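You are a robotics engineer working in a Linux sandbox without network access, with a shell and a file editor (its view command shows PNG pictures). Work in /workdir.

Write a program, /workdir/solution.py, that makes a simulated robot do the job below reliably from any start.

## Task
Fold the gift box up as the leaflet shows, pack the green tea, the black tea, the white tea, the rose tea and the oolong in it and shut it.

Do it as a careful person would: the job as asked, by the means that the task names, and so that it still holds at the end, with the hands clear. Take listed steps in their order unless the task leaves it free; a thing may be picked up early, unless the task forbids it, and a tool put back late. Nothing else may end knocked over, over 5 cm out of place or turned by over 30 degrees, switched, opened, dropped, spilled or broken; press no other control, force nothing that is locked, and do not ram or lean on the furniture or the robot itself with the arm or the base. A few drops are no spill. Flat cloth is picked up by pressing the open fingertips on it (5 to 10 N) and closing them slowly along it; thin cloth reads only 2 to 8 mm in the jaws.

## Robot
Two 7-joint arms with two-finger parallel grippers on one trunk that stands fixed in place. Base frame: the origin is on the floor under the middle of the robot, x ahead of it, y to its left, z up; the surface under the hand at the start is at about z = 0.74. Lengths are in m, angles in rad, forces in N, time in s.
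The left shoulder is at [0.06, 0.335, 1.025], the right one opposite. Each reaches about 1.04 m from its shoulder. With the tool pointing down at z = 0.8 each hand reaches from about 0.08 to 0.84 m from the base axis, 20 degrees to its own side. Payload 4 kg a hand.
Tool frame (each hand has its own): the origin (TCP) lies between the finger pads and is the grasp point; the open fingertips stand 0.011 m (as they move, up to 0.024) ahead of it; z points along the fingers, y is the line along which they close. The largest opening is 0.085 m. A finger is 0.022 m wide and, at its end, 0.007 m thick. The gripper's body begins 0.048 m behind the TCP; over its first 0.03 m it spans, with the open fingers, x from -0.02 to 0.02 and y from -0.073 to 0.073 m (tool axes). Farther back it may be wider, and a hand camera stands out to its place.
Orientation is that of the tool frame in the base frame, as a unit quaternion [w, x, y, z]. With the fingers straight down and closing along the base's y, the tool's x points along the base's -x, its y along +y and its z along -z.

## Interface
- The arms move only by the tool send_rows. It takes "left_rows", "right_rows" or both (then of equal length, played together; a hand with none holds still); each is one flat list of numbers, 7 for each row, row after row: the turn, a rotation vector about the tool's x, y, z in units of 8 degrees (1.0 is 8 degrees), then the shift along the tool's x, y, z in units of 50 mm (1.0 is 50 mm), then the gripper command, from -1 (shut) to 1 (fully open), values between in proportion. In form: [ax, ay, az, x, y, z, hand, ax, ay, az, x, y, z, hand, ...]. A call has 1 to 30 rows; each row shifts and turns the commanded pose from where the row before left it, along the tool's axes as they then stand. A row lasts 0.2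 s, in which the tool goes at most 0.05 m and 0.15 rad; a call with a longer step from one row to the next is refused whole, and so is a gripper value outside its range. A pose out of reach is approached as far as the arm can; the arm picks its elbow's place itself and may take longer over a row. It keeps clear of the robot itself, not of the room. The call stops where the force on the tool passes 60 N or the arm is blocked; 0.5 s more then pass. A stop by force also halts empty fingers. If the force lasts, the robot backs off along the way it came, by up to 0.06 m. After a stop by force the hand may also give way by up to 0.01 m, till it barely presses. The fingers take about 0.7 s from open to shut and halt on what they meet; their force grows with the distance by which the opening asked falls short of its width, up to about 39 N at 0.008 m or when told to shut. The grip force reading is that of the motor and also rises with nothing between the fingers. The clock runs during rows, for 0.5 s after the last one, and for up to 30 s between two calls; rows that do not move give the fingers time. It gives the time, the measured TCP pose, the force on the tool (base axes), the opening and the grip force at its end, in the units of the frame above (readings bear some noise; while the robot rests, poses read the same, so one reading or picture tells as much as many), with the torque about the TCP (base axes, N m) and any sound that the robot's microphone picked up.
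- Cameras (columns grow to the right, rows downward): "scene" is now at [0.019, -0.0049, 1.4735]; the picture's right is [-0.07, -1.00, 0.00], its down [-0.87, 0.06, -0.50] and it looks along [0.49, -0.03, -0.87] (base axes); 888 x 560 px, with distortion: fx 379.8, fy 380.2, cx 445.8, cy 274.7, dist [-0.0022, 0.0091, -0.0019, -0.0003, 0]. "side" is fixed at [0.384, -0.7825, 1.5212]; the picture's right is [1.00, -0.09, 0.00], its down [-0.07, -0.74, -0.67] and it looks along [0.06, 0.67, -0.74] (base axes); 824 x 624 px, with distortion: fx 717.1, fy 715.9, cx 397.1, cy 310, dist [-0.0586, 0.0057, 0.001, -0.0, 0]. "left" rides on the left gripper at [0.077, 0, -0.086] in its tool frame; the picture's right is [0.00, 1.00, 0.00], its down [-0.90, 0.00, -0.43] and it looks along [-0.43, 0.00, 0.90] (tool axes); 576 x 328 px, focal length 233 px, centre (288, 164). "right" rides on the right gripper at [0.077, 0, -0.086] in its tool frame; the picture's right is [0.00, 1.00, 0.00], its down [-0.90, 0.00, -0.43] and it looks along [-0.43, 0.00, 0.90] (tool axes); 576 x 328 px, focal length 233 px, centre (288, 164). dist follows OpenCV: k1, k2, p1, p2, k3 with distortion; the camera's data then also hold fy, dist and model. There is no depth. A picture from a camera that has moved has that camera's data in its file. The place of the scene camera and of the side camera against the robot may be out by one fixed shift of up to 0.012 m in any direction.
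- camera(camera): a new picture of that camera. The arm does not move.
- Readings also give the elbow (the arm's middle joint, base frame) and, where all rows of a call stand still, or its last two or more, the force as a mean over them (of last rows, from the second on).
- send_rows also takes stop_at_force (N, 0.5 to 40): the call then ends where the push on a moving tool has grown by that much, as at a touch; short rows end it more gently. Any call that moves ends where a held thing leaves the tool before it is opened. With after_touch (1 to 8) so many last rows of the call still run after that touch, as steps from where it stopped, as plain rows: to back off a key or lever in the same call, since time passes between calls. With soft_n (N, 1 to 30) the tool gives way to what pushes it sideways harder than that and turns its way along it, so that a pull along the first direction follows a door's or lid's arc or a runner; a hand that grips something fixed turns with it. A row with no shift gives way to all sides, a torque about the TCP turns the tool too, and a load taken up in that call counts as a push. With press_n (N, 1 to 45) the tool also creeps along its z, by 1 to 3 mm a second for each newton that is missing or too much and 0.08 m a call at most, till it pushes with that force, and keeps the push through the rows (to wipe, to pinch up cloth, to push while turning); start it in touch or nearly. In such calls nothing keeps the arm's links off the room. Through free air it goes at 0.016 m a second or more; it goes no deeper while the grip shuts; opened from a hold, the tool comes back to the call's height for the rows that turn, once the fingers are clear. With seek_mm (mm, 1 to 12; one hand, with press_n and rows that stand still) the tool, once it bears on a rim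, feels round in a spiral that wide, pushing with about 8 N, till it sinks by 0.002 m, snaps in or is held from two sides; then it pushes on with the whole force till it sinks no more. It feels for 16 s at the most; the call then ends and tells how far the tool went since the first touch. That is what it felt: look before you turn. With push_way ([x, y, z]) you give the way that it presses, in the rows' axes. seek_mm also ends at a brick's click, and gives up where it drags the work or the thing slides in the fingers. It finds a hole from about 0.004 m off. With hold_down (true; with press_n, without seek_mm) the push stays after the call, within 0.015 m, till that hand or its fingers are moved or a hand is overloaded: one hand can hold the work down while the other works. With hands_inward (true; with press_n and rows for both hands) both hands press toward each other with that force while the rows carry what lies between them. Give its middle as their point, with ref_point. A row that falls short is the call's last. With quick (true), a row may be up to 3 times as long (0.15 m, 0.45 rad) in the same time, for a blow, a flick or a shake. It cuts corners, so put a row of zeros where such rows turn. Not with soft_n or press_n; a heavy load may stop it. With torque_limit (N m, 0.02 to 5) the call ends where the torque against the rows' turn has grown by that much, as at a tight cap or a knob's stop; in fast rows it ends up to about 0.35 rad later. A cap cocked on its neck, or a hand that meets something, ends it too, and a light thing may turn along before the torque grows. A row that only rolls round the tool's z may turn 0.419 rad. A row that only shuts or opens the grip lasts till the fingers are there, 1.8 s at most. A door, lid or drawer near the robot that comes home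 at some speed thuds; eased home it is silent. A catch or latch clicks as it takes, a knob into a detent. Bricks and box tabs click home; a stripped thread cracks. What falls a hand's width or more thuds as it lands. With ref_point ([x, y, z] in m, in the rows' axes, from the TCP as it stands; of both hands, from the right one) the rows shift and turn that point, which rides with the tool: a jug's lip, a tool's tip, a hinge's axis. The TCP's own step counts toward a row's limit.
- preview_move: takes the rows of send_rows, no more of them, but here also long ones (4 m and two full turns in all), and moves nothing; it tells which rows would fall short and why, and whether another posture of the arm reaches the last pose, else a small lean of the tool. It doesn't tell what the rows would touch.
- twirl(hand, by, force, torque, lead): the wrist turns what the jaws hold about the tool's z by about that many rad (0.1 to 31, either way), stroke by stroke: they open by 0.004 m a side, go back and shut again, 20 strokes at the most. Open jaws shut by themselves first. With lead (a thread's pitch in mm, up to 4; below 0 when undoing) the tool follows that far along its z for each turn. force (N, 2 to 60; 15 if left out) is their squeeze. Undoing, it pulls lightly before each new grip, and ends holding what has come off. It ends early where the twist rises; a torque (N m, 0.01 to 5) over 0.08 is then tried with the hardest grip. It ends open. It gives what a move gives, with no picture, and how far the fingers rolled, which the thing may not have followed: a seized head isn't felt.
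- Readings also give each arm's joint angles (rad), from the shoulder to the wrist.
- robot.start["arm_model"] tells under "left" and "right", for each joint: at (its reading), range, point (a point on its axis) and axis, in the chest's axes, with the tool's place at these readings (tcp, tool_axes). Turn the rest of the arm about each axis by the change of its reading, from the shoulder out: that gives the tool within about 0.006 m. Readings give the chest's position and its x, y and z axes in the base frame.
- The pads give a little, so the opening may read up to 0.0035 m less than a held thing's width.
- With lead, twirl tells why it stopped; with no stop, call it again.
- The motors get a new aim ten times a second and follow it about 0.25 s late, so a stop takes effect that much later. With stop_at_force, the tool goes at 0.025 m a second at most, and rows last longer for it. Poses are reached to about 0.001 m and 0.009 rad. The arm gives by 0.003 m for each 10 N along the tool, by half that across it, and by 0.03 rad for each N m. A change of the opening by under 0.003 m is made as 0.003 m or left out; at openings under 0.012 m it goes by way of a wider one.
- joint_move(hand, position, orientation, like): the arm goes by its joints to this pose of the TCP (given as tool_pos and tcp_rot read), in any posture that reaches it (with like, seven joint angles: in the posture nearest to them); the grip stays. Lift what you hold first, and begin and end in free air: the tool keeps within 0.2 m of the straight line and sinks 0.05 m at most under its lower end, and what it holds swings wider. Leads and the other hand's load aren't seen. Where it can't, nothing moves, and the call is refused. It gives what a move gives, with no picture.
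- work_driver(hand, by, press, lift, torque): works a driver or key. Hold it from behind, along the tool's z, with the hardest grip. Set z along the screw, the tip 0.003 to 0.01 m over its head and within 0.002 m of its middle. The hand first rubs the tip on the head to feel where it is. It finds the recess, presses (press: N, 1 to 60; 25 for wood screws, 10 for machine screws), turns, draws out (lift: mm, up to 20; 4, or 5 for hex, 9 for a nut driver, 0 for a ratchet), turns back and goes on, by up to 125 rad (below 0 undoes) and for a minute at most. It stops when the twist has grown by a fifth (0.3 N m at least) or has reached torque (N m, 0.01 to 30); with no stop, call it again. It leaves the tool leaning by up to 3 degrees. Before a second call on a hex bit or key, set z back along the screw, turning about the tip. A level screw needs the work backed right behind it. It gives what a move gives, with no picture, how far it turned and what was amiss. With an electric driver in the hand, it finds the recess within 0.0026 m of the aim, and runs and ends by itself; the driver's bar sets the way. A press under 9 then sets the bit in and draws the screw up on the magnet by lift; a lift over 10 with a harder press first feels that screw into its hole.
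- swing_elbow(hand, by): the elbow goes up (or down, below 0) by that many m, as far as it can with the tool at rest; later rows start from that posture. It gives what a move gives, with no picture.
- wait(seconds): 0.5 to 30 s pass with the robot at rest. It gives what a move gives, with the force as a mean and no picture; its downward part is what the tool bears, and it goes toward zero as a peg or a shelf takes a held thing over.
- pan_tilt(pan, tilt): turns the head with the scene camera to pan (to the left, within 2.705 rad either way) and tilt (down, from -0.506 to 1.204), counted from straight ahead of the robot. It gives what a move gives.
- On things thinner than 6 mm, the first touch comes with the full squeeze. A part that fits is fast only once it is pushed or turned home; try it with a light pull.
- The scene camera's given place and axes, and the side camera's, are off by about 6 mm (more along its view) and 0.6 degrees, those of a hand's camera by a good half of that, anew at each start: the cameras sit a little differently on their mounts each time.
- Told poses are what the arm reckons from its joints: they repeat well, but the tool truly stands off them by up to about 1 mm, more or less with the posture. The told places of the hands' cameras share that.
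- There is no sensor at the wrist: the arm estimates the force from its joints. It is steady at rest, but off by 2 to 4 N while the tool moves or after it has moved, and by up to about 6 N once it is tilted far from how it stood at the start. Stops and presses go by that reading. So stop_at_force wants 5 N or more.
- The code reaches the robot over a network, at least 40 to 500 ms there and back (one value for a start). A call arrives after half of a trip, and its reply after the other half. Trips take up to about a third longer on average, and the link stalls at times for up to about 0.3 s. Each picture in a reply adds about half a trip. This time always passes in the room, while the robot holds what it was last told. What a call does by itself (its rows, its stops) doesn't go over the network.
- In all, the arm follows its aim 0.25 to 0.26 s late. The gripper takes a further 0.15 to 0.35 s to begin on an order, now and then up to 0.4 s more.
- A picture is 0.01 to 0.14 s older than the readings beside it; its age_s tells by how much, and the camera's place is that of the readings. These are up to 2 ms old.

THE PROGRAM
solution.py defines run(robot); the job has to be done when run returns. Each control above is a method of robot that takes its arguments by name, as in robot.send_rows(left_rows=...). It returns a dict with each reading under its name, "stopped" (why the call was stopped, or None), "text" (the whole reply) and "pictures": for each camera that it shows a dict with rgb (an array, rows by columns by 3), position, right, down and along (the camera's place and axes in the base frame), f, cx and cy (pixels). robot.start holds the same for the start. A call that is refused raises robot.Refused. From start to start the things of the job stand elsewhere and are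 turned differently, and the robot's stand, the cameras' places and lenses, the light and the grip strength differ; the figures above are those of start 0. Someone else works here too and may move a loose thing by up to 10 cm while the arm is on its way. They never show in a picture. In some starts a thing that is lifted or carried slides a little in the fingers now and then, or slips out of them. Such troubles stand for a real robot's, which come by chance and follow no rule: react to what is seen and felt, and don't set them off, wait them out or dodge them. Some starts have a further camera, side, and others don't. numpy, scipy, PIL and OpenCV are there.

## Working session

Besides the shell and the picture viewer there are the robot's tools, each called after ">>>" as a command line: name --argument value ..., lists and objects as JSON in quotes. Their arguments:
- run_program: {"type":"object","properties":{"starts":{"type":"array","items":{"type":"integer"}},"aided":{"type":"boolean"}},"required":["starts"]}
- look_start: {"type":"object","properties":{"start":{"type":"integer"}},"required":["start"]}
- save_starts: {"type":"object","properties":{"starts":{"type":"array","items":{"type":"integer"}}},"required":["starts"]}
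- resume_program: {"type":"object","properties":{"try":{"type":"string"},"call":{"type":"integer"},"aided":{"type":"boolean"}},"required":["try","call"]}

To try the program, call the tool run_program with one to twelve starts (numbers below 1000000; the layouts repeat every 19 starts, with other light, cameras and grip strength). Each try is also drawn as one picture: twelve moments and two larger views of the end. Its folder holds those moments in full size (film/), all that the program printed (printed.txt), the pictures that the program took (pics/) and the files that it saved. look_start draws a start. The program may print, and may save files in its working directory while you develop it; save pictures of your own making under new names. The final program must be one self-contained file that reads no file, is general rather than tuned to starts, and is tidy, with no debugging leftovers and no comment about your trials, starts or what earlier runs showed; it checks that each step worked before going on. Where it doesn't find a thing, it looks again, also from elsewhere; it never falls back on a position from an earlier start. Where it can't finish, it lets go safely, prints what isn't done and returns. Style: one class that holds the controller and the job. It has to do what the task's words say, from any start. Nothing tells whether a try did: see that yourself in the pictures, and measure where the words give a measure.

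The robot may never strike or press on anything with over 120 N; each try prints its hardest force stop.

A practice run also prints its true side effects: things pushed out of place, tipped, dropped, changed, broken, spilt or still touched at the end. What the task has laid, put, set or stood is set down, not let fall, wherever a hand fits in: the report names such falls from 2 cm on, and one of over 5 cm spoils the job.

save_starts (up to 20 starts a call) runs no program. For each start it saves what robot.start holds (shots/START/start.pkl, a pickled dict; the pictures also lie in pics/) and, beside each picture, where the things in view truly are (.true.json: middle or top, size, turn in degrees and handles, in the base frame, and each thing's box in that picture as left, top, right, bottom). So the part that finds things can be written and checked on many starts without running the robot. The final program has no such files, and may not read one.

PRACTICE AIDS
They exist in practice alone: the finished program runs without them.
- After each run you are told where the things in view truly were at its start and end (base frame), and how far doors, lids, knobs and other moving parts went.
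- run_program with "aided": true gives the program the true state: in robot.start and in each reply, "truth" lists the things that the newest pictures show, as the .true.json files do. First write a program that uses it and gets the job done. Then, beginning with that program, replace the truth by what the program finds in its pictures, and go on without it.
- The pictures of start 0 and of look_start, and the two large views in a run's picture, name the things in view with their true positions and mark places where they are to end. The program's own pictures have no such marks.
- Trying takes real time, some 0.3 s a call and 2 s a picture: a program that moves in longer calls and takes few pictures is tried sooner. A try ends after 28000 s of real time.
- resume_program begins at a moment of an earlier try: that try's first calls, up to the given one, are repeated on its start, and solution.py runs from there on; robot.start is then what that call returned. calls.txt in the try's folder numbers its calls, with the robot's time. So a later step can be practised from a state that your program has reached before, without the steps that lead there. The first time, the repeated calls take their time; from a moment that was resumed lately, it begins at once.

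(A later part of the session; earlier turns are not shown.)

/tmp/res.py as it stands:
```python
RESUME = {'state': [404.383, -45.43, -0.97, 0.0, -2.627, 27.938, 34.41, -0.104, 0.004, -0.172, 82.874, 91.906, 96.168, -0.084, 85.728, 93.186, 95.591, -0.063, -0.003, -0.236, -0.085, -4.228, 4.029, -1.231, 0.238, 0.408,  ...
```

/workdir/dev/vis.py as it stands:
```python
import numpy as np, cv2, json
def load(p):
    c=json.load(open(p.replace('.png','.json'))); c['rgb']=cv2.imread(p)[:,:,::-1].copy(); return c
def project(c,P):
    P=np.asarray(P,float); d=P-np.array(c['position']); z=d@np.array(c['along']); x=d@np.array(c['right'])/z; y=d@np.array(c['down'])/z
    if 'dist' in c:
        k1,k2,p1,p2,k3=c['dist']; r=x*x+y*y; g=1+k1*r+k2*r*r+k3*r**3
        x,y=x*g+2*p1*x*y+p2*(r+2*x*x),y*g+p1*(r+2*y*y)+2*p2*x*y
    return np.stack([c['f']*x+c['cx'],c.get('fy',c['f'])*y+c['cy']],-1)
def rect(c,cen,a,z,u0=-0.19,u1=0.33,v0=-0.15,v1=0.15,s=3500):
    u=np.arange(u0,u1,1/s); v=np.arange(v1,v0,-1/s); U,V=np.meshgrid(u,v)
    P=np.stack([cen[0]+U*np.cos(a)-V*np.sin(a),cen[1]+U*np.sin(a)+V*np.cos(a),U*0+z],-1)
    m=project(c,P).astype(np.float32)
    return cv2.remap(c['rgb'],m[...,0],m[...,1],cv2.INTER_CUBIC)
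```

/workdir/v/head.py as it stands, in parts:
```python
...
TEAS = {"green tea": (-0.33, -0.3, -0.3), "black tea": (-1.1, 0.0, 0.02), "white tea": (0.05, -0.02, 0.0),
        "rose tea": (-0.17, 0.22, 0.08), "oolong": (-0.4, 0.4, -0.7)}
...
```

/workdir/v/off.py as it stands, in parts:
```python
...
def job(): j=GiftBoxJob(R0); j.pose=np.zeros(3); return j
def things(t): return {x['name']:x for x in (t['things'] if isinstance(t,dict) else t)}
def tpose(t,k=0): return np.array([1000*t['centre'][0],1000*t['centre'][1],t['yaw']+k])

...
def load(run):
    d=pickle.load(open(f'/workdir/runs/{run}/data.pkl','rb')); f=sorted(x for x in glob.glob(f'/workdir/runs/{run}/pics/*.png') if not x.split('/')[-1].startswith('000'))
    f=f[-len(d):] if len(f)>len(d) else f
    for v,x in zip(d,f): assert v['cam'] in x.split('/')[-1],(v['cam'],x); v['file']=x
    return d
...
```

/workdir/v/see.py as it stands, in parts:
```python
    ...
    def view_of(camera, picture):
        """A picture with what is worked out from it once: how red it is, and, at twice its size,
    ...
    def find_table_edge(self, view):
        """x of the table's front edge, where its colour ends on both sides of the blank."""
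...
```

```bash
cd /workdir; grep -v "park\|view_from\|hold_down" runs/072_start6/log.txt | cut -c1-200 | awk '/crease_front/{f=1} /fold_over/{if(f)exit} f' ; grep "LOOK\|MOVED\|CAL" runs/072_start6/log.txt | cut -c1-220; cat v/see.py
```

```text
137 252s crease_front |l [16,-2,70] F[2,1,1] w0 g17 |r [-134,0,62] F[2,-2,-2] w85 g0   
144 259s catch_edge |r [-128,0,0] F[-18,1,-2] w86 g1   
145 261s crease_front |r [-108,0,29] F[-6,0,2] w86 g1 C=42 B=21  
146 264s crease_front |r [-189,0,33] F[2,0,-1] w0 g15 C=18 B=7  
147 266s crease_front |l [-101,-1,70] F[3,1,0] w0 g18 box(-3,2,2,0)  
151 272s crease_front |r [-162,0,2] F[-4,0,0] w0 g15 box(1,3,2,0) C=28 B=13  
152 276s crease_front |r [-111,1,28] F[-1,1,-1] w0 g15 box(1,3,2,0) C=38 B=88  
153 278s crease_front |r [-183,0,69] F[-1,-1,-2] w0 g15 box(1,3,2,0) B=44 C=19  
154 279s crease_front |l [-60,-1,70] F[3,-1,0] w0 g18 box(0,4,2,0)  
LOOK 159 284s q0.91 [406.1 -51.9  -0.1] err[ 0.1 -0.9 -0.1] B=27 C=36 ls=86 lfe=94 lbe=96 rs=84 rfe=92 rbe=96
160 294s roll_front |l [16,-1,71] F[3,0,-1] w0 g19 |r [-121,-30,87] F[1,1,-4] w85 g0   
167 302s roll_front |r [-90,-30,25] F[-10,-1,3] w86 g0 A=4 B=46  
168 306s roll_front |r [-54,-30,66] F[-4,0,-3] w85 g0 B=44 A=84  
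169 308s roll_front |r [-67,-30,51] F[1,-1,0] w40 g0 box(3,1,1,0)  
170 309s roll_front |r [-66,-31,46] F[-1,1,0] w37 g0 box(3,1,1,0) B=56 C=22  
171 310s roll_front |r [-64,-31,44] F[-2,0,1] w37 g1 box(3,1,1,0) B=63 C=24 A=86  
172 311s roll_front |r [-63,-31,40] F[0,-2,1] w35 g1 box(3,1,1,0) B=70 C=29  
173 313s roll_front |l [-51,14,41] F[4,0,3] w0 g18 box(3,1,1,1) C=33 B=77 rs=87  
174 314s roll_front |r [-54,-31,38] F[0,-3,-1] w55 g0 box(3,1,2,1) B=78 lfe=94  
175 316s roll_front |l [-51,14,31] F[3,1,4] w0 g18 box(3,1,2,1) B=90 A=90 ls=89 rs=89  
176 317s roll_front |l [-54,14,26] F[4,1,6] w0 g18 box(3,1,2,1) C=39 B=97 lfe=92  
177 318s roll_front |l [-58,13,21] F[6,-1,5] w0 g18 C=50  
178 319s roll_front |r [-59,-31,34] F[1,-2,-3] w50 g0   
179 320s roll_front |r [-59,-30,4] F[-2,-1,0] w51 g1 rfe=90  
180 322s roll_front |r [-66,-30,4] F[-2,0,0] w36 g2 box(-3,3,1,3) C=47  
181 324s roll_front |r [-68,-30,4] F[-1,1,-2] w29 g3 C=57 lfe=90  
182 325s roll_front |r [-69,-30,5] F[0,1,-2] w26 g4 C=60  
183 330s roll_front |l [-76,67,65] F[0,2,0] w0 g19   
184 332s roll_front |r [-71,-30,6] F[0,0,-2] w25 g12 box(-1,-0,3,0)  
185 333s roll_front |r [-74,-30,7] F[2,1,-4] w22 g16 box(-2,-0,3,0) C=75 B=87  
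186 334s roll_front |r [-75,-30,8] F[2,-1,-2] w20 g18 box(-2,-0,3,0) C=84 B=82  
187 335s roll_front |r [-77,-30,7] F[0,1,-1] w16 g18 box(-2,-0,3,0) C=98 B=73  
188 337s roll_front |r [-79,-30,7] F[1,0,-2] w9 g14 box(-1,-0,5,0) C=109 B=71  
189 338s roll_front |r [-79,-30,4] F[1,-2,3] w9 g14   
190 339s roll_front |l [-76,67,57] F[2,0,-1] w0 g18   
191 340s roll_front |l [-76,67,50] F[0,6,23] w0 g18 C=99 B=82 click, click 
192 342s roll_front |r [-77,-30,3] F[0,-1,-1] w14 g0 C=89 B=90  
193 343s roll_front |l [-76,67,49] F[0,6,21] w0 g18   
194 345s roll_front |r [-73,-30,6] F[-1,1,0] w75 g0   
195 346s roll_front |r [-73,-30,65] F[1,-1,-4] w75 g0   
196 347s roll_front |l [-76,67,72] F[0,1,-1] w0 g18   
LOOK 201 352s q0.91 [405.5 -52.6   0.1] err[ 0.5 -0.6  0.1] A=89 B=74/90 C=37 ls=87/90 lfe=94/90 lbe=96/94 rs=88 rfe=92 rbe=96/93
CAL True [497.4 -86.8 -47.7] err [-0.6 -0.8  0.3] [-0.4 -0.5  0.3  1.5 -1.9  4.2 -0.2 -0.2  0.3 -3.8 -3.1  0.8 -0.3 -0.   0.2 -0.2  1.2  0.3]
LOOK 38 59s q0.96 [497.3 -86.8 -47.7] err[-0.7 -0.8  0.3] 
LOOK 49 79s q0.99 [410.  -57.3  -0.2] err[ 0.  -1.3 -0.2] 
CAL True [410.6 -56.8  -0.2] err [ 0.6 -0.8 -0.2] [-0.5 -0.6  0.3  2.3 -2.5  3.6 -0.2 -0.3  0.4 -2.4 -3.4  0.3 -0.1 -0.   0.2 -0.3  3.2  0.6]
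LOOK 79 128s q0.94 [408.8 -54.9  -0.2] err[-0.2 -0.9 -0.2] rs=83 rfe=-18 rbe=-15
LOOK 96 161s q0.87 [407.4 -55.2  -0.2] err[ 0.4 -1.2 -0.2] ls=87 lfe=-29 lbe=-26 rs=84 rfe=-18 rbe=-15
LOOK 116 204s q0.90 [406.9 -56.3  -0.2] err[-0.1 -1.3 -0.2] ls=86 lfe=94 lbe=96 rs=83 rfe=-18 rbe=-16
LOOK 136 245s q0.93 [405.8 -55.   -0.2] err[-0.2 -1.  -0.2] ls=86 lfe=94 lbe=96 rs=84 rfe=92 rbe=96
LOOK 159 284s q0.91 [406.1 -51.9  -0.1] err[ 0.1 -0.9 -0.1] B=27 C=36 ls=86 lfe=94 lbe=96 rs=84 rfe=92 rbe=96
LOOK 201 352s q0.91 [405.5 -52.6   0.1] err[ 0.5 -0.6  0.1] A=89 B=74/90 C=37 ls=87/90 lfe=94/90 lbe=96/94 rs=88 rfe=92 rbe=96/93
LOOK 220 388s q0.87 [401.1 -52.8   0.3] err[ 0.1 -0.8  0.3] A=89 B=90 C=90 ls=87/90 lfe=94/90 lbe=96/94 rs=88 rfe=92 rbe=96/93 rw=85
LOOK 239 421s q0.82 [399.  -51.3  -0.1] err[ 1.  -1.3 -0.1] A=89 B=90 C=90 ls=87/90 lfe=94/90 lbe=96/94 lw=87 rs=89 rfe=92 rbe=96/93 rw=86
LOOK 249 437s q0.81 [371.6 -55.4   0. ] err[ 0.6 -1.4  0. ] A=89 B=90 C=90 ls=87/90 lfe=94/90 lbe=96/94 lw=88 rs=89 rfe=92 rbe=96/93 rw=86
LOOK 265 464s q0.81 [370.4 -52.2  -0.3] err[ 1.4 -1.2  0.7] A=89 B=90 C=90 F=23 ls=87/90 lfe=94/90 lbe=96/94 lw=88 rs=89 rfe=92 rbe=96/93 rw=86
LOOK 281 494s q0.81 [369.7 -50.   -0.1] err[ 1.7 -1.  -0.1] A=88 B=90 C=90 F=64 ls=88 lfe=94/90 lbe=96/94 lw=87 rs=89 rfe=92 rbe=96/93 rw=86
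LOOK 295 523s q0.81 [422.1 -54.1  -0. ] err[ 1.1 -1.1 -0. ] A=88 B=90 C=90 D=42 E=6 F=62 ls=88 lfe=94/90 lbe=96/94 lw=88 rs=89 rfe=92 rbe=96/93 rw=86
LOOK 304 539s q0.80 [422.  -54.1  -0. ] err[ 1.  -1.1 -0. ] A=88 B=90 C=90 D=42 E=6 F=62 ls=89 lfe=94/90 lbe=96/94 lw=88 rs=89 rfe=92 rbe=96/93 rw=86
LOOK 316 559s q0.83 [422.1 -53.9  -0.1] err[ 1.1 -0.9 -0.1] A=87 B=90 C=90 D=42 E=6 F=62 ls=89 lfe=94/90 lbe=96/89 lw=89 rs=88 rfe=92 rbe=96/93 rw=86
LOOK 328 579s q0.85 [422.  -53.8  -0.1] err[ 1.  -0.8 -0.1] A=88 B=90 C=90 D=42 E=6 F=62 ls=89 lfe=94/90 lbe=96/89 lw=89 rs=88 rfe=92 rbe=96/93 rw=86
LOOK 340 601s q0.84 [422.2 -53.5  -0.1] err[ 1.2 -0.5 -0.1] A=88 B=90 C=90 D=42 E=6 F=62 ls=89 lfe=94/90 lbe=96/89 lw=89 rs=88 rfe=92 rbe=96/93 rw=86
LOOK 352 623s q0.84 [422.1 -53.7  -0.1] err[ 1.1 -0.7 -0.1] A=88 B=90 C=90 D=42 E=6 F=62 ls=89 lfe=94/90 lbe=96/89 lw=89 rs=88 rfe=92 rbe=96/89 rw=86
LOOK 364 643s q0.81 [422.2 -53.8  -0.1] err[ 1.2 -0.8 -0.1] A=88 B=90 C=90 D=43 E=6 F=62 ls=88 lfe=94/90 lbe=96/89 lw=89 rs=88 rfe=92 rbe=96/89 rw=86
LOOK 389 689s q0.76 [422.1 -55.1   0. ] err[ 1.1 -1.1  0. ] A=88 B=90 C=90 D=87 E=93 F=127 ls=89 lfe=94/90 lbe=96/89 lw=89 rs=88 rfe=92 rbe=96/89 rw=86 !white tea[11. 25. 15.] !rose tea[ 45.  69. 270.]
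    # ------------------------------------------------------------------ model of the box

    @staticmethod
    def trace_rim():
        """The edges of all panels of the flat blank, and points along them."""
        outlines = [np.array(outline, np.float32) for _, outline in PANELS.values()]
        edges, points = [], []
        for panel, corners in enumerate(outlines):
            for a, b in zip(corners, np.roll(corners, -1, 0)):
                length = np.linalg.norm(b - a)
                normal = np.array([b[1] - a[1], a[0] - b[0]]) / length
                normal *= np.sign(normal @ (a - corners.mean(0)))
                beyond = ((a + b) / 2 + normal / 2).tolist()
                cut = all(cv2.pointPolygonTest(other, beyond, False) < 0 for other in outlines)
                edges.append((panel, [(*a, 0), (*b, 0), (*b, 2 * HALF), (*a, 2 * HALF)], (*normal, 0), cut))
                count = max(1, int(length / 5))
                for along in (np.arange(count) + 0.5) / count:
                    u, v = a + along * (b - a)
                    if not (u < -170 and 28 < abs(v) < 72):     # the tabs are not modelled
                        points.append((panel, (u, v, HALF), (*normal, 0)))
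        columns = [np.array(column) for column in (*zip(*edges), *zip(*points))]
        return SimpleNamespace(**dict(zip(
            ("edge_panel", "edge_quad", "edge_normal", "edge_cut", "panel", "point", "normal"), columns)))

    def state(self):
        return np.concatenate([self.pose, list(self.angle.values()), self.mounts.ravel()])

    def adopt(self, state):
        self.pose = np.array([*state[:2], wrapped(state[2])])
        self.angle.update(zip(PANELS, state[ANGLES]))
        self.mounts = state[MOUNTS].reshape(-1, 6).copy()

    @staticmethod
    def panel_frames(state):
        """Rotations and shifts that take the panels from the flat blank to the base frame."""
        frames = {"floor": (yawed(state[2]), placed(state[POSE], (0, 0, 0)))}
        for (name, (parent, outline)), angle in zip(PANELS.items(), state[ANGLES]):
            if parent:
                (u0, v0), (u1, v1), (u2, v2) = outline[0], outline[1], outline[-1]
                axis = np.array([u2 - u0, v2 - v0, 0]) / np.hypot(u2 - u0, v2 - v0)
                bend = turn(axis * np.sign(axis[0] * (v1 - v0) - axis[1] * (u1 - u0)), angle)
                pivot = np.array([u0, v0, HALF])
                rot, shift = frames[parent]
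                frames[name] = (rot @ bend, shift + rot @ (pivot - bend @ pivot))
        return tuple(np.array(part) for part in zip(*frames.values()))

    def rim_points(self, state):
        """Points along the panels' edges, with the outward normals of edge and inner face."""
        rots, shifts = (part[self.rim.panel] for part in self.panel_frames(state))
        return (np.einsum("nij,nj->ni", rots, self.rim.point) + shifts,
                np.einsum("nij,nj->ni", rots, self.rim.normal), rots[:, :, 2])

    # ------------------------------------------------------------------ seeing

    def take(self, camera):
        return self.view_of(camera, self.robot.camera(camera=camera)["pictures"][camera])

    @staticmethod
    def view_of(camera, picture):
        """A picture with what is worked out from it once: how red it is, and, at twice its size,
        how far each pixel speaks for or against a face of the card."""
        rgb = np.asarray(picture["rgb"], np.float32)
        excess = rgb[..., 0] - rgb[..., 1]
        red = excess / (rgb[..., 0] + rgb[..., 1] + 6)
        card = np.clip((cv2.resize(red, None, fx=2, fy=2) - 0.31) / 0.1, -1, 1)
        return SimpleNamespace(
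            index=CAMERAS.index(camera), picture=picture, rgb=rgb, excess=excess, red=red, card=card,
            origin=1000 * np.array(picture["position"]),
            axes=np.array([picture["right"], picture["down"], picture["along"]]))

    @staticmethod
    def project(view, points, state):
        mount = state[MOUNTS].reshape(-1, 6)[view.index]
        seen = ((points - view.origin) @ view.axes.T + mount[3:]) @ turn(mount[:3], 1).T
        depth = np.maximum(seen[..., 2], 20)
        x, y = seen[..., 0] / depth, seen[..., 1] / depth
        lens = view.picture
        if "dist" in lens:
            k1, k2, p1, p2, k3 = lens["dist"]
            r2 = x * x + y * y
            gain = 1 + r2 * (k1 + r2 * (k2 + r2 * k3))
            x, y = (x * gain + 2 * p1 * x * y + p2 * (r2 + 2 * x * x),
                    y * gain + 2 * p2 * x * y + p1 * (r2 + 2 * y * y))
        return np.stack([lens["f"] * x + lens["cx"], lens.get("fy", lens["f"]) * y + lens["cy"]], -1)

    @staticmethod
    def sample(image, pixels, outside=np.nan, how=cv2.INTER_LINEAR):
        return cv2.remap(image, pixels.astype(np.float32), None, how, borderValue=(outside,) * 3)

    def draw(self, view, state, frames):
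        """Labels of the box as a camera would see it, at twice the picture's size: each face has
        the number of its panel plus one."""
        def drawn(points):
            return np.round(16 * (2 * self.project(view, points, state) + 0.5)).astype(np.int32)

        rim, (rots, shifts) = self.rim, frames
        quads = np.einsum("nij,nkj->nki", rots[rim.edge_panel], rim.edge_quad) + shifts[rim.edge_panel, None]
        pixels = drawn(quads)
        sight = view.origin - quads[:, 0]
        facing = np.einsum("nij,nj,ni->n", rots[rim.edge_panel], rim.edge_normal, sight) > 0
        edges = [np.flatnonzero(rim.edge_panel == panel) for panel in range(len(PANELS))]
        centres = np.array([quads[own].mean((0, 1)) for own in edges])
        order = np.lexsort((-np.linalg.norm(centres - view.origin, axis=1), centres[:, 2] > TABLE + 5))
        labels = np.zeros(view.card.shape, np.uint8)
        for panel in order.tolist():
            own = edges[panel]
            for edge in own[facing[own]]:
                cv2.fillConvexPoly(labels, pixels[edge], CUT if rim.edge_cut[edge] else panel + 1, shift=4)
            corner = 3 if rots[panel][:, 2] @ sight[own[0]] > 0 else 0
            cv2.fillConvexPoly(labels, pixels[own, corner], panel + 1, shift=4)
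            if panel == LID and not corner:
                cv2.fillConvexPoly(labels, drawn(LID_PRINT @ rots[panel].T + shifts[panel]), CUT, shift=4)
        return labels

    def overlap(self, views, state):
        """How well the faces of the box cover what is red in the pictures, and nothing else."""
        frames, total = self.panel_frames(state), 0
        for view in views:
            faces = cv2.inRange(self.draw(view, state, frames), 1, CUT - 1)
            total += cv2.mean(view.card, faces)[0] * cv2.countNonZero(faces)
        return total

    def scan(self, views, state, name, values):
        """The state with one unknown set to the value that fits best."""
        trials = np.tile(state, (len(values) + 1, 1))
        trials[1:, UNKNOWNS.index(name)] = values
        return max(trials, key=lambda trial: self.overlap(views, trial))

    def find_edges(self, view, state, reach):
        """Where the red faces end in a picture, up to reach pixels from where they should."""
        points, normals, faces = self.rim_points(state)
        side = np.sign(((view.origin - points) * faces).sum(1))[:, None]
        points = points + HALF * side * faces
        pixels = self.project(view, points, state)
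        along = self.project(view, points + np.cross(faces, normals), state) - pixels
        out = along[:, ::-1] * (1, -1) / (np.linalg.norm(along, axis=1, keepdims=True) + 1e-9)
        out *= np.sign(((self.project(view, points + normals, state) - pixels) * out).sum(1))[:, None]

        def across_edge(steps):
            return pixels[:, None] + np.array(steps)[:, None] * out[:, None]

        labels = self.sample(self.draw(view, state, self.panel_frames(state)),
                             2 * across_edge([-1.5, 1.2, 2.5, 4]) + 0.5, 0, cv2.INTER_NEAREST)
        steps = np.arange(-reach - 2, reach + 2.1, 0.5)
        excess, red = (self.sample(image, across_edge(steps)) for image in (view.excess, view.red))
        due = ((labels[:, 0] == self.rim.panel + 1) & np.isin(labels[:, 1:], (0, CUT)).all(1)
               & np.isfinite(excess).all(1))
        drop = np.nan_to_num(excess[:, :-4] - excess[:, 4:])
        rows, steepest = np.arange(len(drop))[:, None], drop.argmax(1)[:, None]
        near = np.clip(steepest, 2, drop.shape[1] - 3) + np.arange(-2, 3)
        weight = np.maximum(drop[rows, near] - drop[rows, steepest] / 2, 1e-9)
        offset = (weight * steps[2:-2][near]).sum(1) / weight.sum(1)
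        inner, outer = red[rows[:, 0], near[:, 0]], red[rows[:, 0], near[:, 4] + 4]
        found = due & (near[:, 2] == steepest[:, 0]) & (inner > 0.27) & (inner - outer > 0.16)
        return SimpleNamespace(due=due.sum(), found=found, side=side[found], out=out[found],
                               pixels=(pixels + offset[:, None] * out)[found])

    def refine(self, views, state, spread, reaches=(6, 3, 2)):
        """Fit the outline of the box to the pictures; spread tells how far each unknown may be off.
        Gives the state and the share of the outline that the pictures bear out."""
        prior, free = state, np.flatnonzero(spread)
        for reach in reaches:
            seen = [self.find_edges(view, state, reach) for view in views]

            def misses(trial):
                points, _, faces = self.rim_points(trial)
                return np.concatenate([
                    ((self.project(view, (points[edges.found] + HALF * edges.side * faces[edges.found]), trial)
                      - edges.pixels) * edges.out).sum(1) for view, edges in zip(views, seen)])

            miss = misses(state)
            slopes = np.stack([misses(state + 1e-3 * np.eye(len(state))[k]) - miss for k in free], 1) / 1e-3
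            change = np.zeros(len(free))
            for _ in range(6):
                weight = 1 / (1 + ((miss + slopes @ change) / (reach / 4)) ** 2) ** 2
                change = -np.linalg.solve(
                    slopes.T @ (slopes * weight[:, None]) + np.diag(spread[free] ** -2.0),
                    slopes.T @ (weight * miss) + (state - prior)[free] / spread[free] ** 2)
            state = state.copy()
            state[free] += change
        return state, (np.abs(misses(state)) < 0.8).sum() / max(1, sum(edges.due for edges in seen))

    def top_view(self, view, corner, size, cell, height):
        """A picture redrawn as seen from above: rows go along x and columns along y from a corner."""
        x, y = (start + cell * np.arange(length // cell) for start, length in zip(corner, size))
        points = np.stack([*np.meshgrid(x, y, indexing="ij"), np.full((len(x), len(y)), TABLE + height)], -1)
        return self.sample(view.rgb, self.project(view, points, self.state()), 0)

    def find_blank(self, view):
        """State with the flat blank on the largest red patch of the table, or None."""
        corner, cell = np.array([100, -600]), 4
        rgb = self.top_view(view, corner, (850, 1200), cell, 2 * HALF)
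        red = (rgb[..., 0] - rgb[..., 1] > 0.3 * (rgb[..., 0] + rgb[..., 1] + 6)).astype(np.uint8)
        count, _, stats, centres = cv2.connectedComponentsWithStats(red)
        if count < 2 or stats[1:, 4].max() * cell ** 2 < 60000:
            return None
        centre = corner + cell * centres[1 + stats[1:, 4].argmax()][::-1]
        trials = np.tile(self.state(), (120, 1))
        trials[:, 2] = np.arange(-180, 180, 3)
        trials[:, :2] = centre - BLANK_MIDDLE * np.transpose(cos_sin(trials[:, 2]))
        return max(trials, key=lambda trial: self.overlap([view], trial))

    def find_table_edge(self, view):
        """x of the table's front edge, where its colour ends on both sides of the blank."""
        colour = np.log(self.top_view(view, (120, -480), (300, 960), 2, 0) + 4)
        step = np.linalg.norm(colour[4:] - colour[:-4], axis=2)
        rows = np.flatnonzero(np.median(step, axis=1) > 0.15)
        if not len(rows):
            raise RuntimeError("the table's edge is not in view")
        return 120 + 2 * rows[-1] + 2

    def find_teas(self, view, corner, size, cell, turn_step):
        """Poses of the teas in a window of the table: each is a bright label between two bands of its
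        colour, with an edge on all four sides."""
        colour = np.log(self.top_view(view, corner, size, cell, TEA_HEIGHT + 1) + 8)
        colour = np.dstack([colour[..., 1], colour[..., 0] - colour[..., 1], colour[..., 2] - colour[..., 1]])
        table = np.median(colour[colour[..., 1] < 0.5], axis=0)
        grid = cell * np.arange(-(32 // cell), 32 // cell + 1)
        x, y = np.meshgrid(grid, grid, indexing="ij")
        scores = []
        for yaw in range(0, 180, turn_step):
            c, s = cos_sin(yaw)

            def patch(u, v, du, dv):
                kernel = (np.clip((du - abs(c * x + s * y - u)) / cell + 0.5, 0, 1)
                          * np.clip((dv - abs(c * y - s * x - v)) / cell + 0.5, 0, 1))
                return (kernel / kernel.sum()).astype(np.float32)

            def mean(kernel):
                return cv2.filter2D(colour, -1, kernel / kernel.clip(0).sum())

            label = mean(patch(0, 0, 8, 16))
            bands = [mean(patch(u, -12, 3.5, 6) + patch(u, 12, 3.5, 6)) - label for u in (-17, 17)]
            rims = [patch(20 * k, 0, 2, 19) - patch(24 * k, 0, 2, 19) for k in (-1, 1)]
            rims += [patch(-16, 20 * k, 5, 2) + patch(16, 20 * k, 5, 2)
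                     - patch(-16, 24 * k, 5, 2) - patch(16, 24 * k, 5, 2) for k in (-1, 1)]
            edges = np.array([np.linalg.norm(mean(rim), axis=2) for rim in rims])
            edges = edges / (edges + 0.15)
            shape = (edges.min(0) + edges.mean(0) - 2 * np.clip(table[0] - 0.1 - label[..., 0], 0, 1)
                     - np.linalg.norm(label[..., 1:] - table[1:], axis=2))
            misses = [np.linalg.norm((bands - np.float32(tint)) * TINT_WEIGHT, axis=3).max(0)
                      for tint in TEAS.values()]
            scores.append(shape - 2 * np.maximum(misses, 0.12))
        places = corner + cell * np.indices(colour.shape[:2]).transpose(1, 2, 0)
        scores, found = np.array(scores), {}
        for _ in TEAS:
            turns, kind, row, column = np.unravel_index(scores.argmax(), scores.shape)
            name = list(TEAS)[kind]
            if scores.max() > 0.72 - 0.7 * np.linalg.norm(TEAS[name] * TINT_WEIGHT):
                found[name] = np.array([*places[row, column], turns * turn_step], float)
                scores[:, :, np.linalg.norm(places - places[row, column], axis=2) < 36] = -9
            scores[:, kind] = -9
        return found

    def fit_tea(self, view, tea):
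        """The pose of a tea made exact by the edges of its top and of its label."""
        along, steps = np.linspace(-0.8, 0.8, 7), np.arange(-6, 6.1, 0.75)
        probes = np.array([[[(k * (du + side), a * dv, TEA_HEIGHT) for a in along] for side in (-1, 1)]
                           for du, dv in ((22, 22), (9, 19)) for k in (-1, 1)]
                          + [[[(a * du, k * (dv + side), TEA_HEIGHT) for a in along] for side in (-1, 1)]
                             for du, dv in ((22, 22), (9, 19)) for k in (-1, 1)])
        trials = [tea + (x, y, yaw) for x in steps for y in steps for yaw in range(-8, 9, 2)]
        points = np.array([placed(trial, probes.reshape(-1, 3)) for trial in trials])
        colour = np.log(self.sample(view.rgb, self.project(view, points, self.state()), 0) + 8)
        inner, outer = colour.reshape(len(trials), *probes.shape).mean(3).transpose(2, 0, 1, 3)
        return trials[np.sqrt(np.linalg.norm(inner - outer, axis=2)).sum(1).argmax()]
```

```bash
cd /workdir; grep "fold_flap\|catch_edge" runs/072_start6/log.txt | cut -c1-160 | tail -12; grep "shut_lid" runs/072_start6/log.txt | cut -c1-170; python3 -c "
import pickle
for r in ('072_start9','072_start6'):
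    d=pickle.load(open(f'runs/{r}/data.pkl','rb')); print([x['after']['edge'] for x in d if 'after' in x][0])"; cat v/t10.py; cat v/off.py; cat v/res.py
```

```text
210 367s catch_edge |r [214,-79,3] F[-6,-23,3] w86 g0   
229 401s catch_edge |l [216,78,2] F[-4,23,6] w86 g1 box(1,3,2,-0)  
250 443s fold_flap |l [160,-1,71] F[-1,-1,3] w0 g19 |r [277,-1,75] F[1,-3,-2] w85 g0   
257 450s catch_edge |r [267,-1,11] F[23,2,-1] w86 g1 F=15  
258 452s fold_flap |r [249,-1,34] F[9,0,2] w86 g0 F=65  
259 457s fold_flap |r [224,-1,31] F[2,-2,-3] w85 g0 F=32  
260 458s fold_flap |r [269,-1,76] F[2,1,-4] w85 g0   
266 471s fold_flap |l [161,0,71] F[-1,0,1] w0 g19 |r [277,-1,76] F[0,1,-2] w85 g0   
273 479s catch_edge |r [253,-1,6] F[4,-1,0] w86 g0 F=58  
274 482s fold_flap |r [243,-2,27] F[4,0,-4] w85 g0 F=78  
275 486s fold_flap |r [225,-1,32] F[4,-1,-1] w85 g0 F=112  
276 488s fold_flap |r [268,-1,75] F[2,-1,-4] w85 g0 F=62  
365 648s shut_lid |r [197,-208,197] F[2,2,-1] w66 g0   
366 653s shut_lid |l [-102,8,78] F[-1,2,2] w0 g19 |r [197,-16,198] F[1,0,-2] w66 g0   
369 655s shut_lid |l [-93,7,18] F[-3,2,2] w0 g15 |r [196,-17,128] F[1,2,-4] w66 g0   
370 656s shut_lid |r [62,-17,176] F[0,0,-2] w66 g0 green[39,53,11]y-90 black[-25,56,11]y90 white[7,2,11]y90 E=11  
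371 658s shut_lid |r [-27,-16,151] F[3,-1,-3] w66 g0 E=35  
372 659s shut_lid |r [-60,-17,112] F[3,0,-2] w59 g0 E=59  
373 662s shut_lid |l [-109,139,51] F[1,1,0] w0 g20   
374 664s shut_lid |r [-68,-17,95] F[1,1,-1] w58 g0 |l [107,149,71] F[0,0,1] w0 g20 E=67  
375 666s shut_lid |l [95,-10,28] F[0,0,0] w0 g19 D=91  
376 667s shut_lid |r [-62,-16,83] F[-1,1,-2] w43 g1 E=72  
377 670s shut_lid |r [-52,-16,76] F[-4,-2,-2] w30 g2 |l [94,-10,28] F[6,2,-1] w0 g14 F=106  
378 672s shut_lid |r [-55,-16,58] F[-2,0,2] w30 g2 F=108 E=80  
379 673s shut_lid |r [-57,-17,56] F[-3,0,1] w31 g3 |l [94,-10,28] F[4,4,0] w0 g14 F=96  
380 674s shut_lid |r [-58,-17,53] F[1,3,-1] w30 g1 |l [94,-10,28] F[1,3,0] w0 g19 F=93 E=85  
381 675s shut_lid |r [-60,-17,50] F[-1,-1,0] w30 g0 |l [96,-10,28] F[2,3,1] w0 g14 green[36,52,11]y-90 black[-28,55,11]y90 D=87 F=89 E=90  
382 676s shut_lid |r [-61,-17,48] F[0,0,0] w30 g0 |l [95,-10,28] F[1,3,0] w0 g19 E=92  
383 678s shut_lid |r [-60,-17,47] F[0,0,-1] w30 g0 |l [95,-10,28] F[1,3,0] w0 g20 F=87  
384 682s shut_lid |r [-61,-17,110] F[0,0,-5] w30 g0   
385 685s shut_lid |l [111,58,111] F[0,2,0] w0 g19   
258
258
from off import *
for i in range(19):
    j=job(); T=things(json.load(open(f'../shots/{i}/pics/000_scene.true.json'))); st=pickle.load(open(f'../shots/{i}/start.pkl','rb'))
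    j.pose=tpose(T['gift box'],90); j.table_edge=j.find_table_edge(j.view_of('scene',st['pictures']['scene'])); j.teas={n:tpose(T[n]) for n in TEAS if n in T}
    goal=np.array([np.clip(j.table_edge+150,410,460),BOX_Y,0]); log=[]
    j.begin=lambda g:log.append(np.round(seen_from(j.pose,g['left'][0]))[0]); j.move=lambda *a:None; j.park=lambda:None
    def mt(hand,name,route):
        g=j.choose_grip(hand,name); e=route(g[0])[-1][0]; log.append(f"{name[:3]}{j.teas[name][:2].astype(int).tolist()}>{np.int_(e[:2]).tolist()} az{g[0][2]:.0f} t{g[1]} w{g[2]}"+('' if j.reaches(hand,j.on_tea(e,g[1],0,0)) else ' UNREACH'))
    j.move_tea=mt
    try:
        for k in range(6):
            if j.is_near(goal): break
            if not j.clear_way(j.slide_path(goal)): j.slide_blank(j.slide_path(goal))
    except Exception as e: log.append(repr(e))
    print(i,j.table_edge,*log)
"""offline harness: builds the class from the parts"""
import pickle,json,time,glob,sys
exec("".join(open('/workdir/v/'+f).read() for f in ('head.py','motion.py','see.py','look.py','fold.py','tea.py','job.py')))
np.set_printoptions(precision=1,suppress=True,linewidth=200)
class R0: start=pickle.load(open('/workdir/shots/0/start.pkl','rb')); Refused=KeyError
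def job(): j=GiftBoxJob(R0); j.pose=np.zeros(3); return j
def things(t): return {x['name']:x for x in (t['things'] if isinstance(t,dict) else t)}
def tpose(t,k=0): return np.array([1000*t['centre'][0],1000*t['centre'][1],t['yaw']+k])

SHORT = {"front wall": "A", "wall top": "B", "inner wall": "C", "back wall": "D", "lid": "E", "flap": "F"}
def short(n): return SHORT.get(n) or "".join(w[0] for w in n.split())
def hinge_name(n): return n[9:].replace("lid wing", "wing").replace("lid flap", "flap")
def load(run):
    d=pickle.load(open(f'/workdir/runs/{run}/data.pkl','rb')); f=sorted(x for x in glob.glob(f'/workdir/runs/{run}/pics/*.png') if not x.split('/')[-1].startswith('000'))
    f=f[-len(d):] if len(f)>len(d) else f
    for v,x in zip(d,f): assert v['cam'] in x.split('/')[-1],(v['cam'],x); v['file']=x
    return d
def view(j,v): return j.view_of(v['cam'],dict(v['pic'],rgb=cv2.imread(v['file'])[:,:,::-1]))
def overlay(j,v,state=None,z=1):
    state=j.state() if state is None else state
    im=cv2.resize(v.rgb.astype(np.uint8),None,fx=2,fy=2,interpolation=cv2.INTER_CUBIC); L=j.draw(v,state,j.panel_frames(state)); m=((L>0)&(L<255)).astype(np.uint8)
    e=cv2.morphologyEx(L,cv2.MORPH_GRADIENT,np.ones((2,2)))>0; im2=im.copy(); im2[e]=(0,255,255)
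    ys,xs=np.nonzero(L); a,b,c,d=max(ys.min()-15,0),ys.max()+15,max(xs.min()-15,0),xs.max()+15
    return im[a:b,c:d],im2[a:b,c:d]
def sheet(ims,cols,out='/tmp/m.png'):
    H=max(i.shape[0] for i in ims); W=max(i.shape[1] for i in ims); R=-(-len(ims)//cols); S=np.zeros((R*H,cols*W,3),np.uint8)
    for k,i in enumerate(ims): S[k//cols*H:k//cols*H+i.shape[0],k%cols*W:k%cols*W+i.shape[1]]=i
    cv2.imwrite(out,S[:,:,::-1])
"""res.py RUN CALL : writes /tmp/res.py with the saved belief at that look"""
import pickle,sys
d=pickle.load(open(f'/workdir/runs/{sys.argv[1]}/data.pkl','rb')); a=[v for v in d if v['n']==int(sys.argv[2])][0]['after']
open('/tmp/res.py','w').write('RESUME = '+repr(dict(state=a['state'].round(3).tolist(),teas={k:v.round(1).tolist() for k,v in a['teas'].items()},edge=int(a['edge']),clicks=a['clicks']))+'\n')
```

```bash
cd /workdir/v; cat > t12.py <<'E'
from off import *
for i in range(19):
    j=job(); st=pickle.load(open(f'../shots/{i}/start.pkl','rb')); T={}
    for f in glob.glob(f'../shots/{i}/pics/000_*.true.json'): T.update(things(json.load(open(f))))
    j.pose=tpose(T['gift box'],90); e=j.find_table_edge(j.view_of('scene',st['pictures']['scene']))
    print(i,e,[(n,np.round(1000*np.array(t.get('centre',t.get('top')))).astype(int).tolist(),t.get('size')) for n,t in T.items() if not n.startswith('gift') and n not in TEAS])
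E
python3 t12.py; cat ../dev/top.py | head -30
```

```text
0 262 []
1 208 []
2 308 []
3 300 []
4 310 []
5 184 []
6 254 []
7 310 []
8 202 []
9 272 []
10 262 []
11 258 []
12 308 []
13 322 []
14 306 []
15 264 []
16 298 []
17 252 []
18 248 []
import sys; sys.path.insert(0,'/workdir/dev')
from vis import *
ims=[]
for i in range(19):
    c=load(f'/workdir/shots/{i}/pics/000_scene.png')
    x=np.arange(1.0,0.12,-0.003); y=np.arange(0.56,-0.56,-0.003); Y,X=np.meshgrid(y,x)
    m=project(c,np.stack([X,Y,X*0+0.74],-1)).astype(np.float32)
    im=cv2.remap(c['rgb'],m[...,0],m[...,1],cv2.INTER_LINEAR)[:,:,::-1].copy()
    for xx in (0.2,0.3,0.7,0.8):
        r=int((1.0-xx)/0.003); im[r,::3]=(255,255,0)
    im[::3,int(0.56/0.003)]=(255,255,0)
    cv2.putText(im,str(i),(4,20),0,0.7,(0,255,255),2); ims.append(im)
ims.append(ims[0]*0)
cv2.imwrite('/tmp/m.png',np.vstack([np.hstack(ims[k:k+5]) for k in range(0,20,5)]))
```

```bash
cd /workdir; python3 dev/top.py
```

```text
(no output)
```

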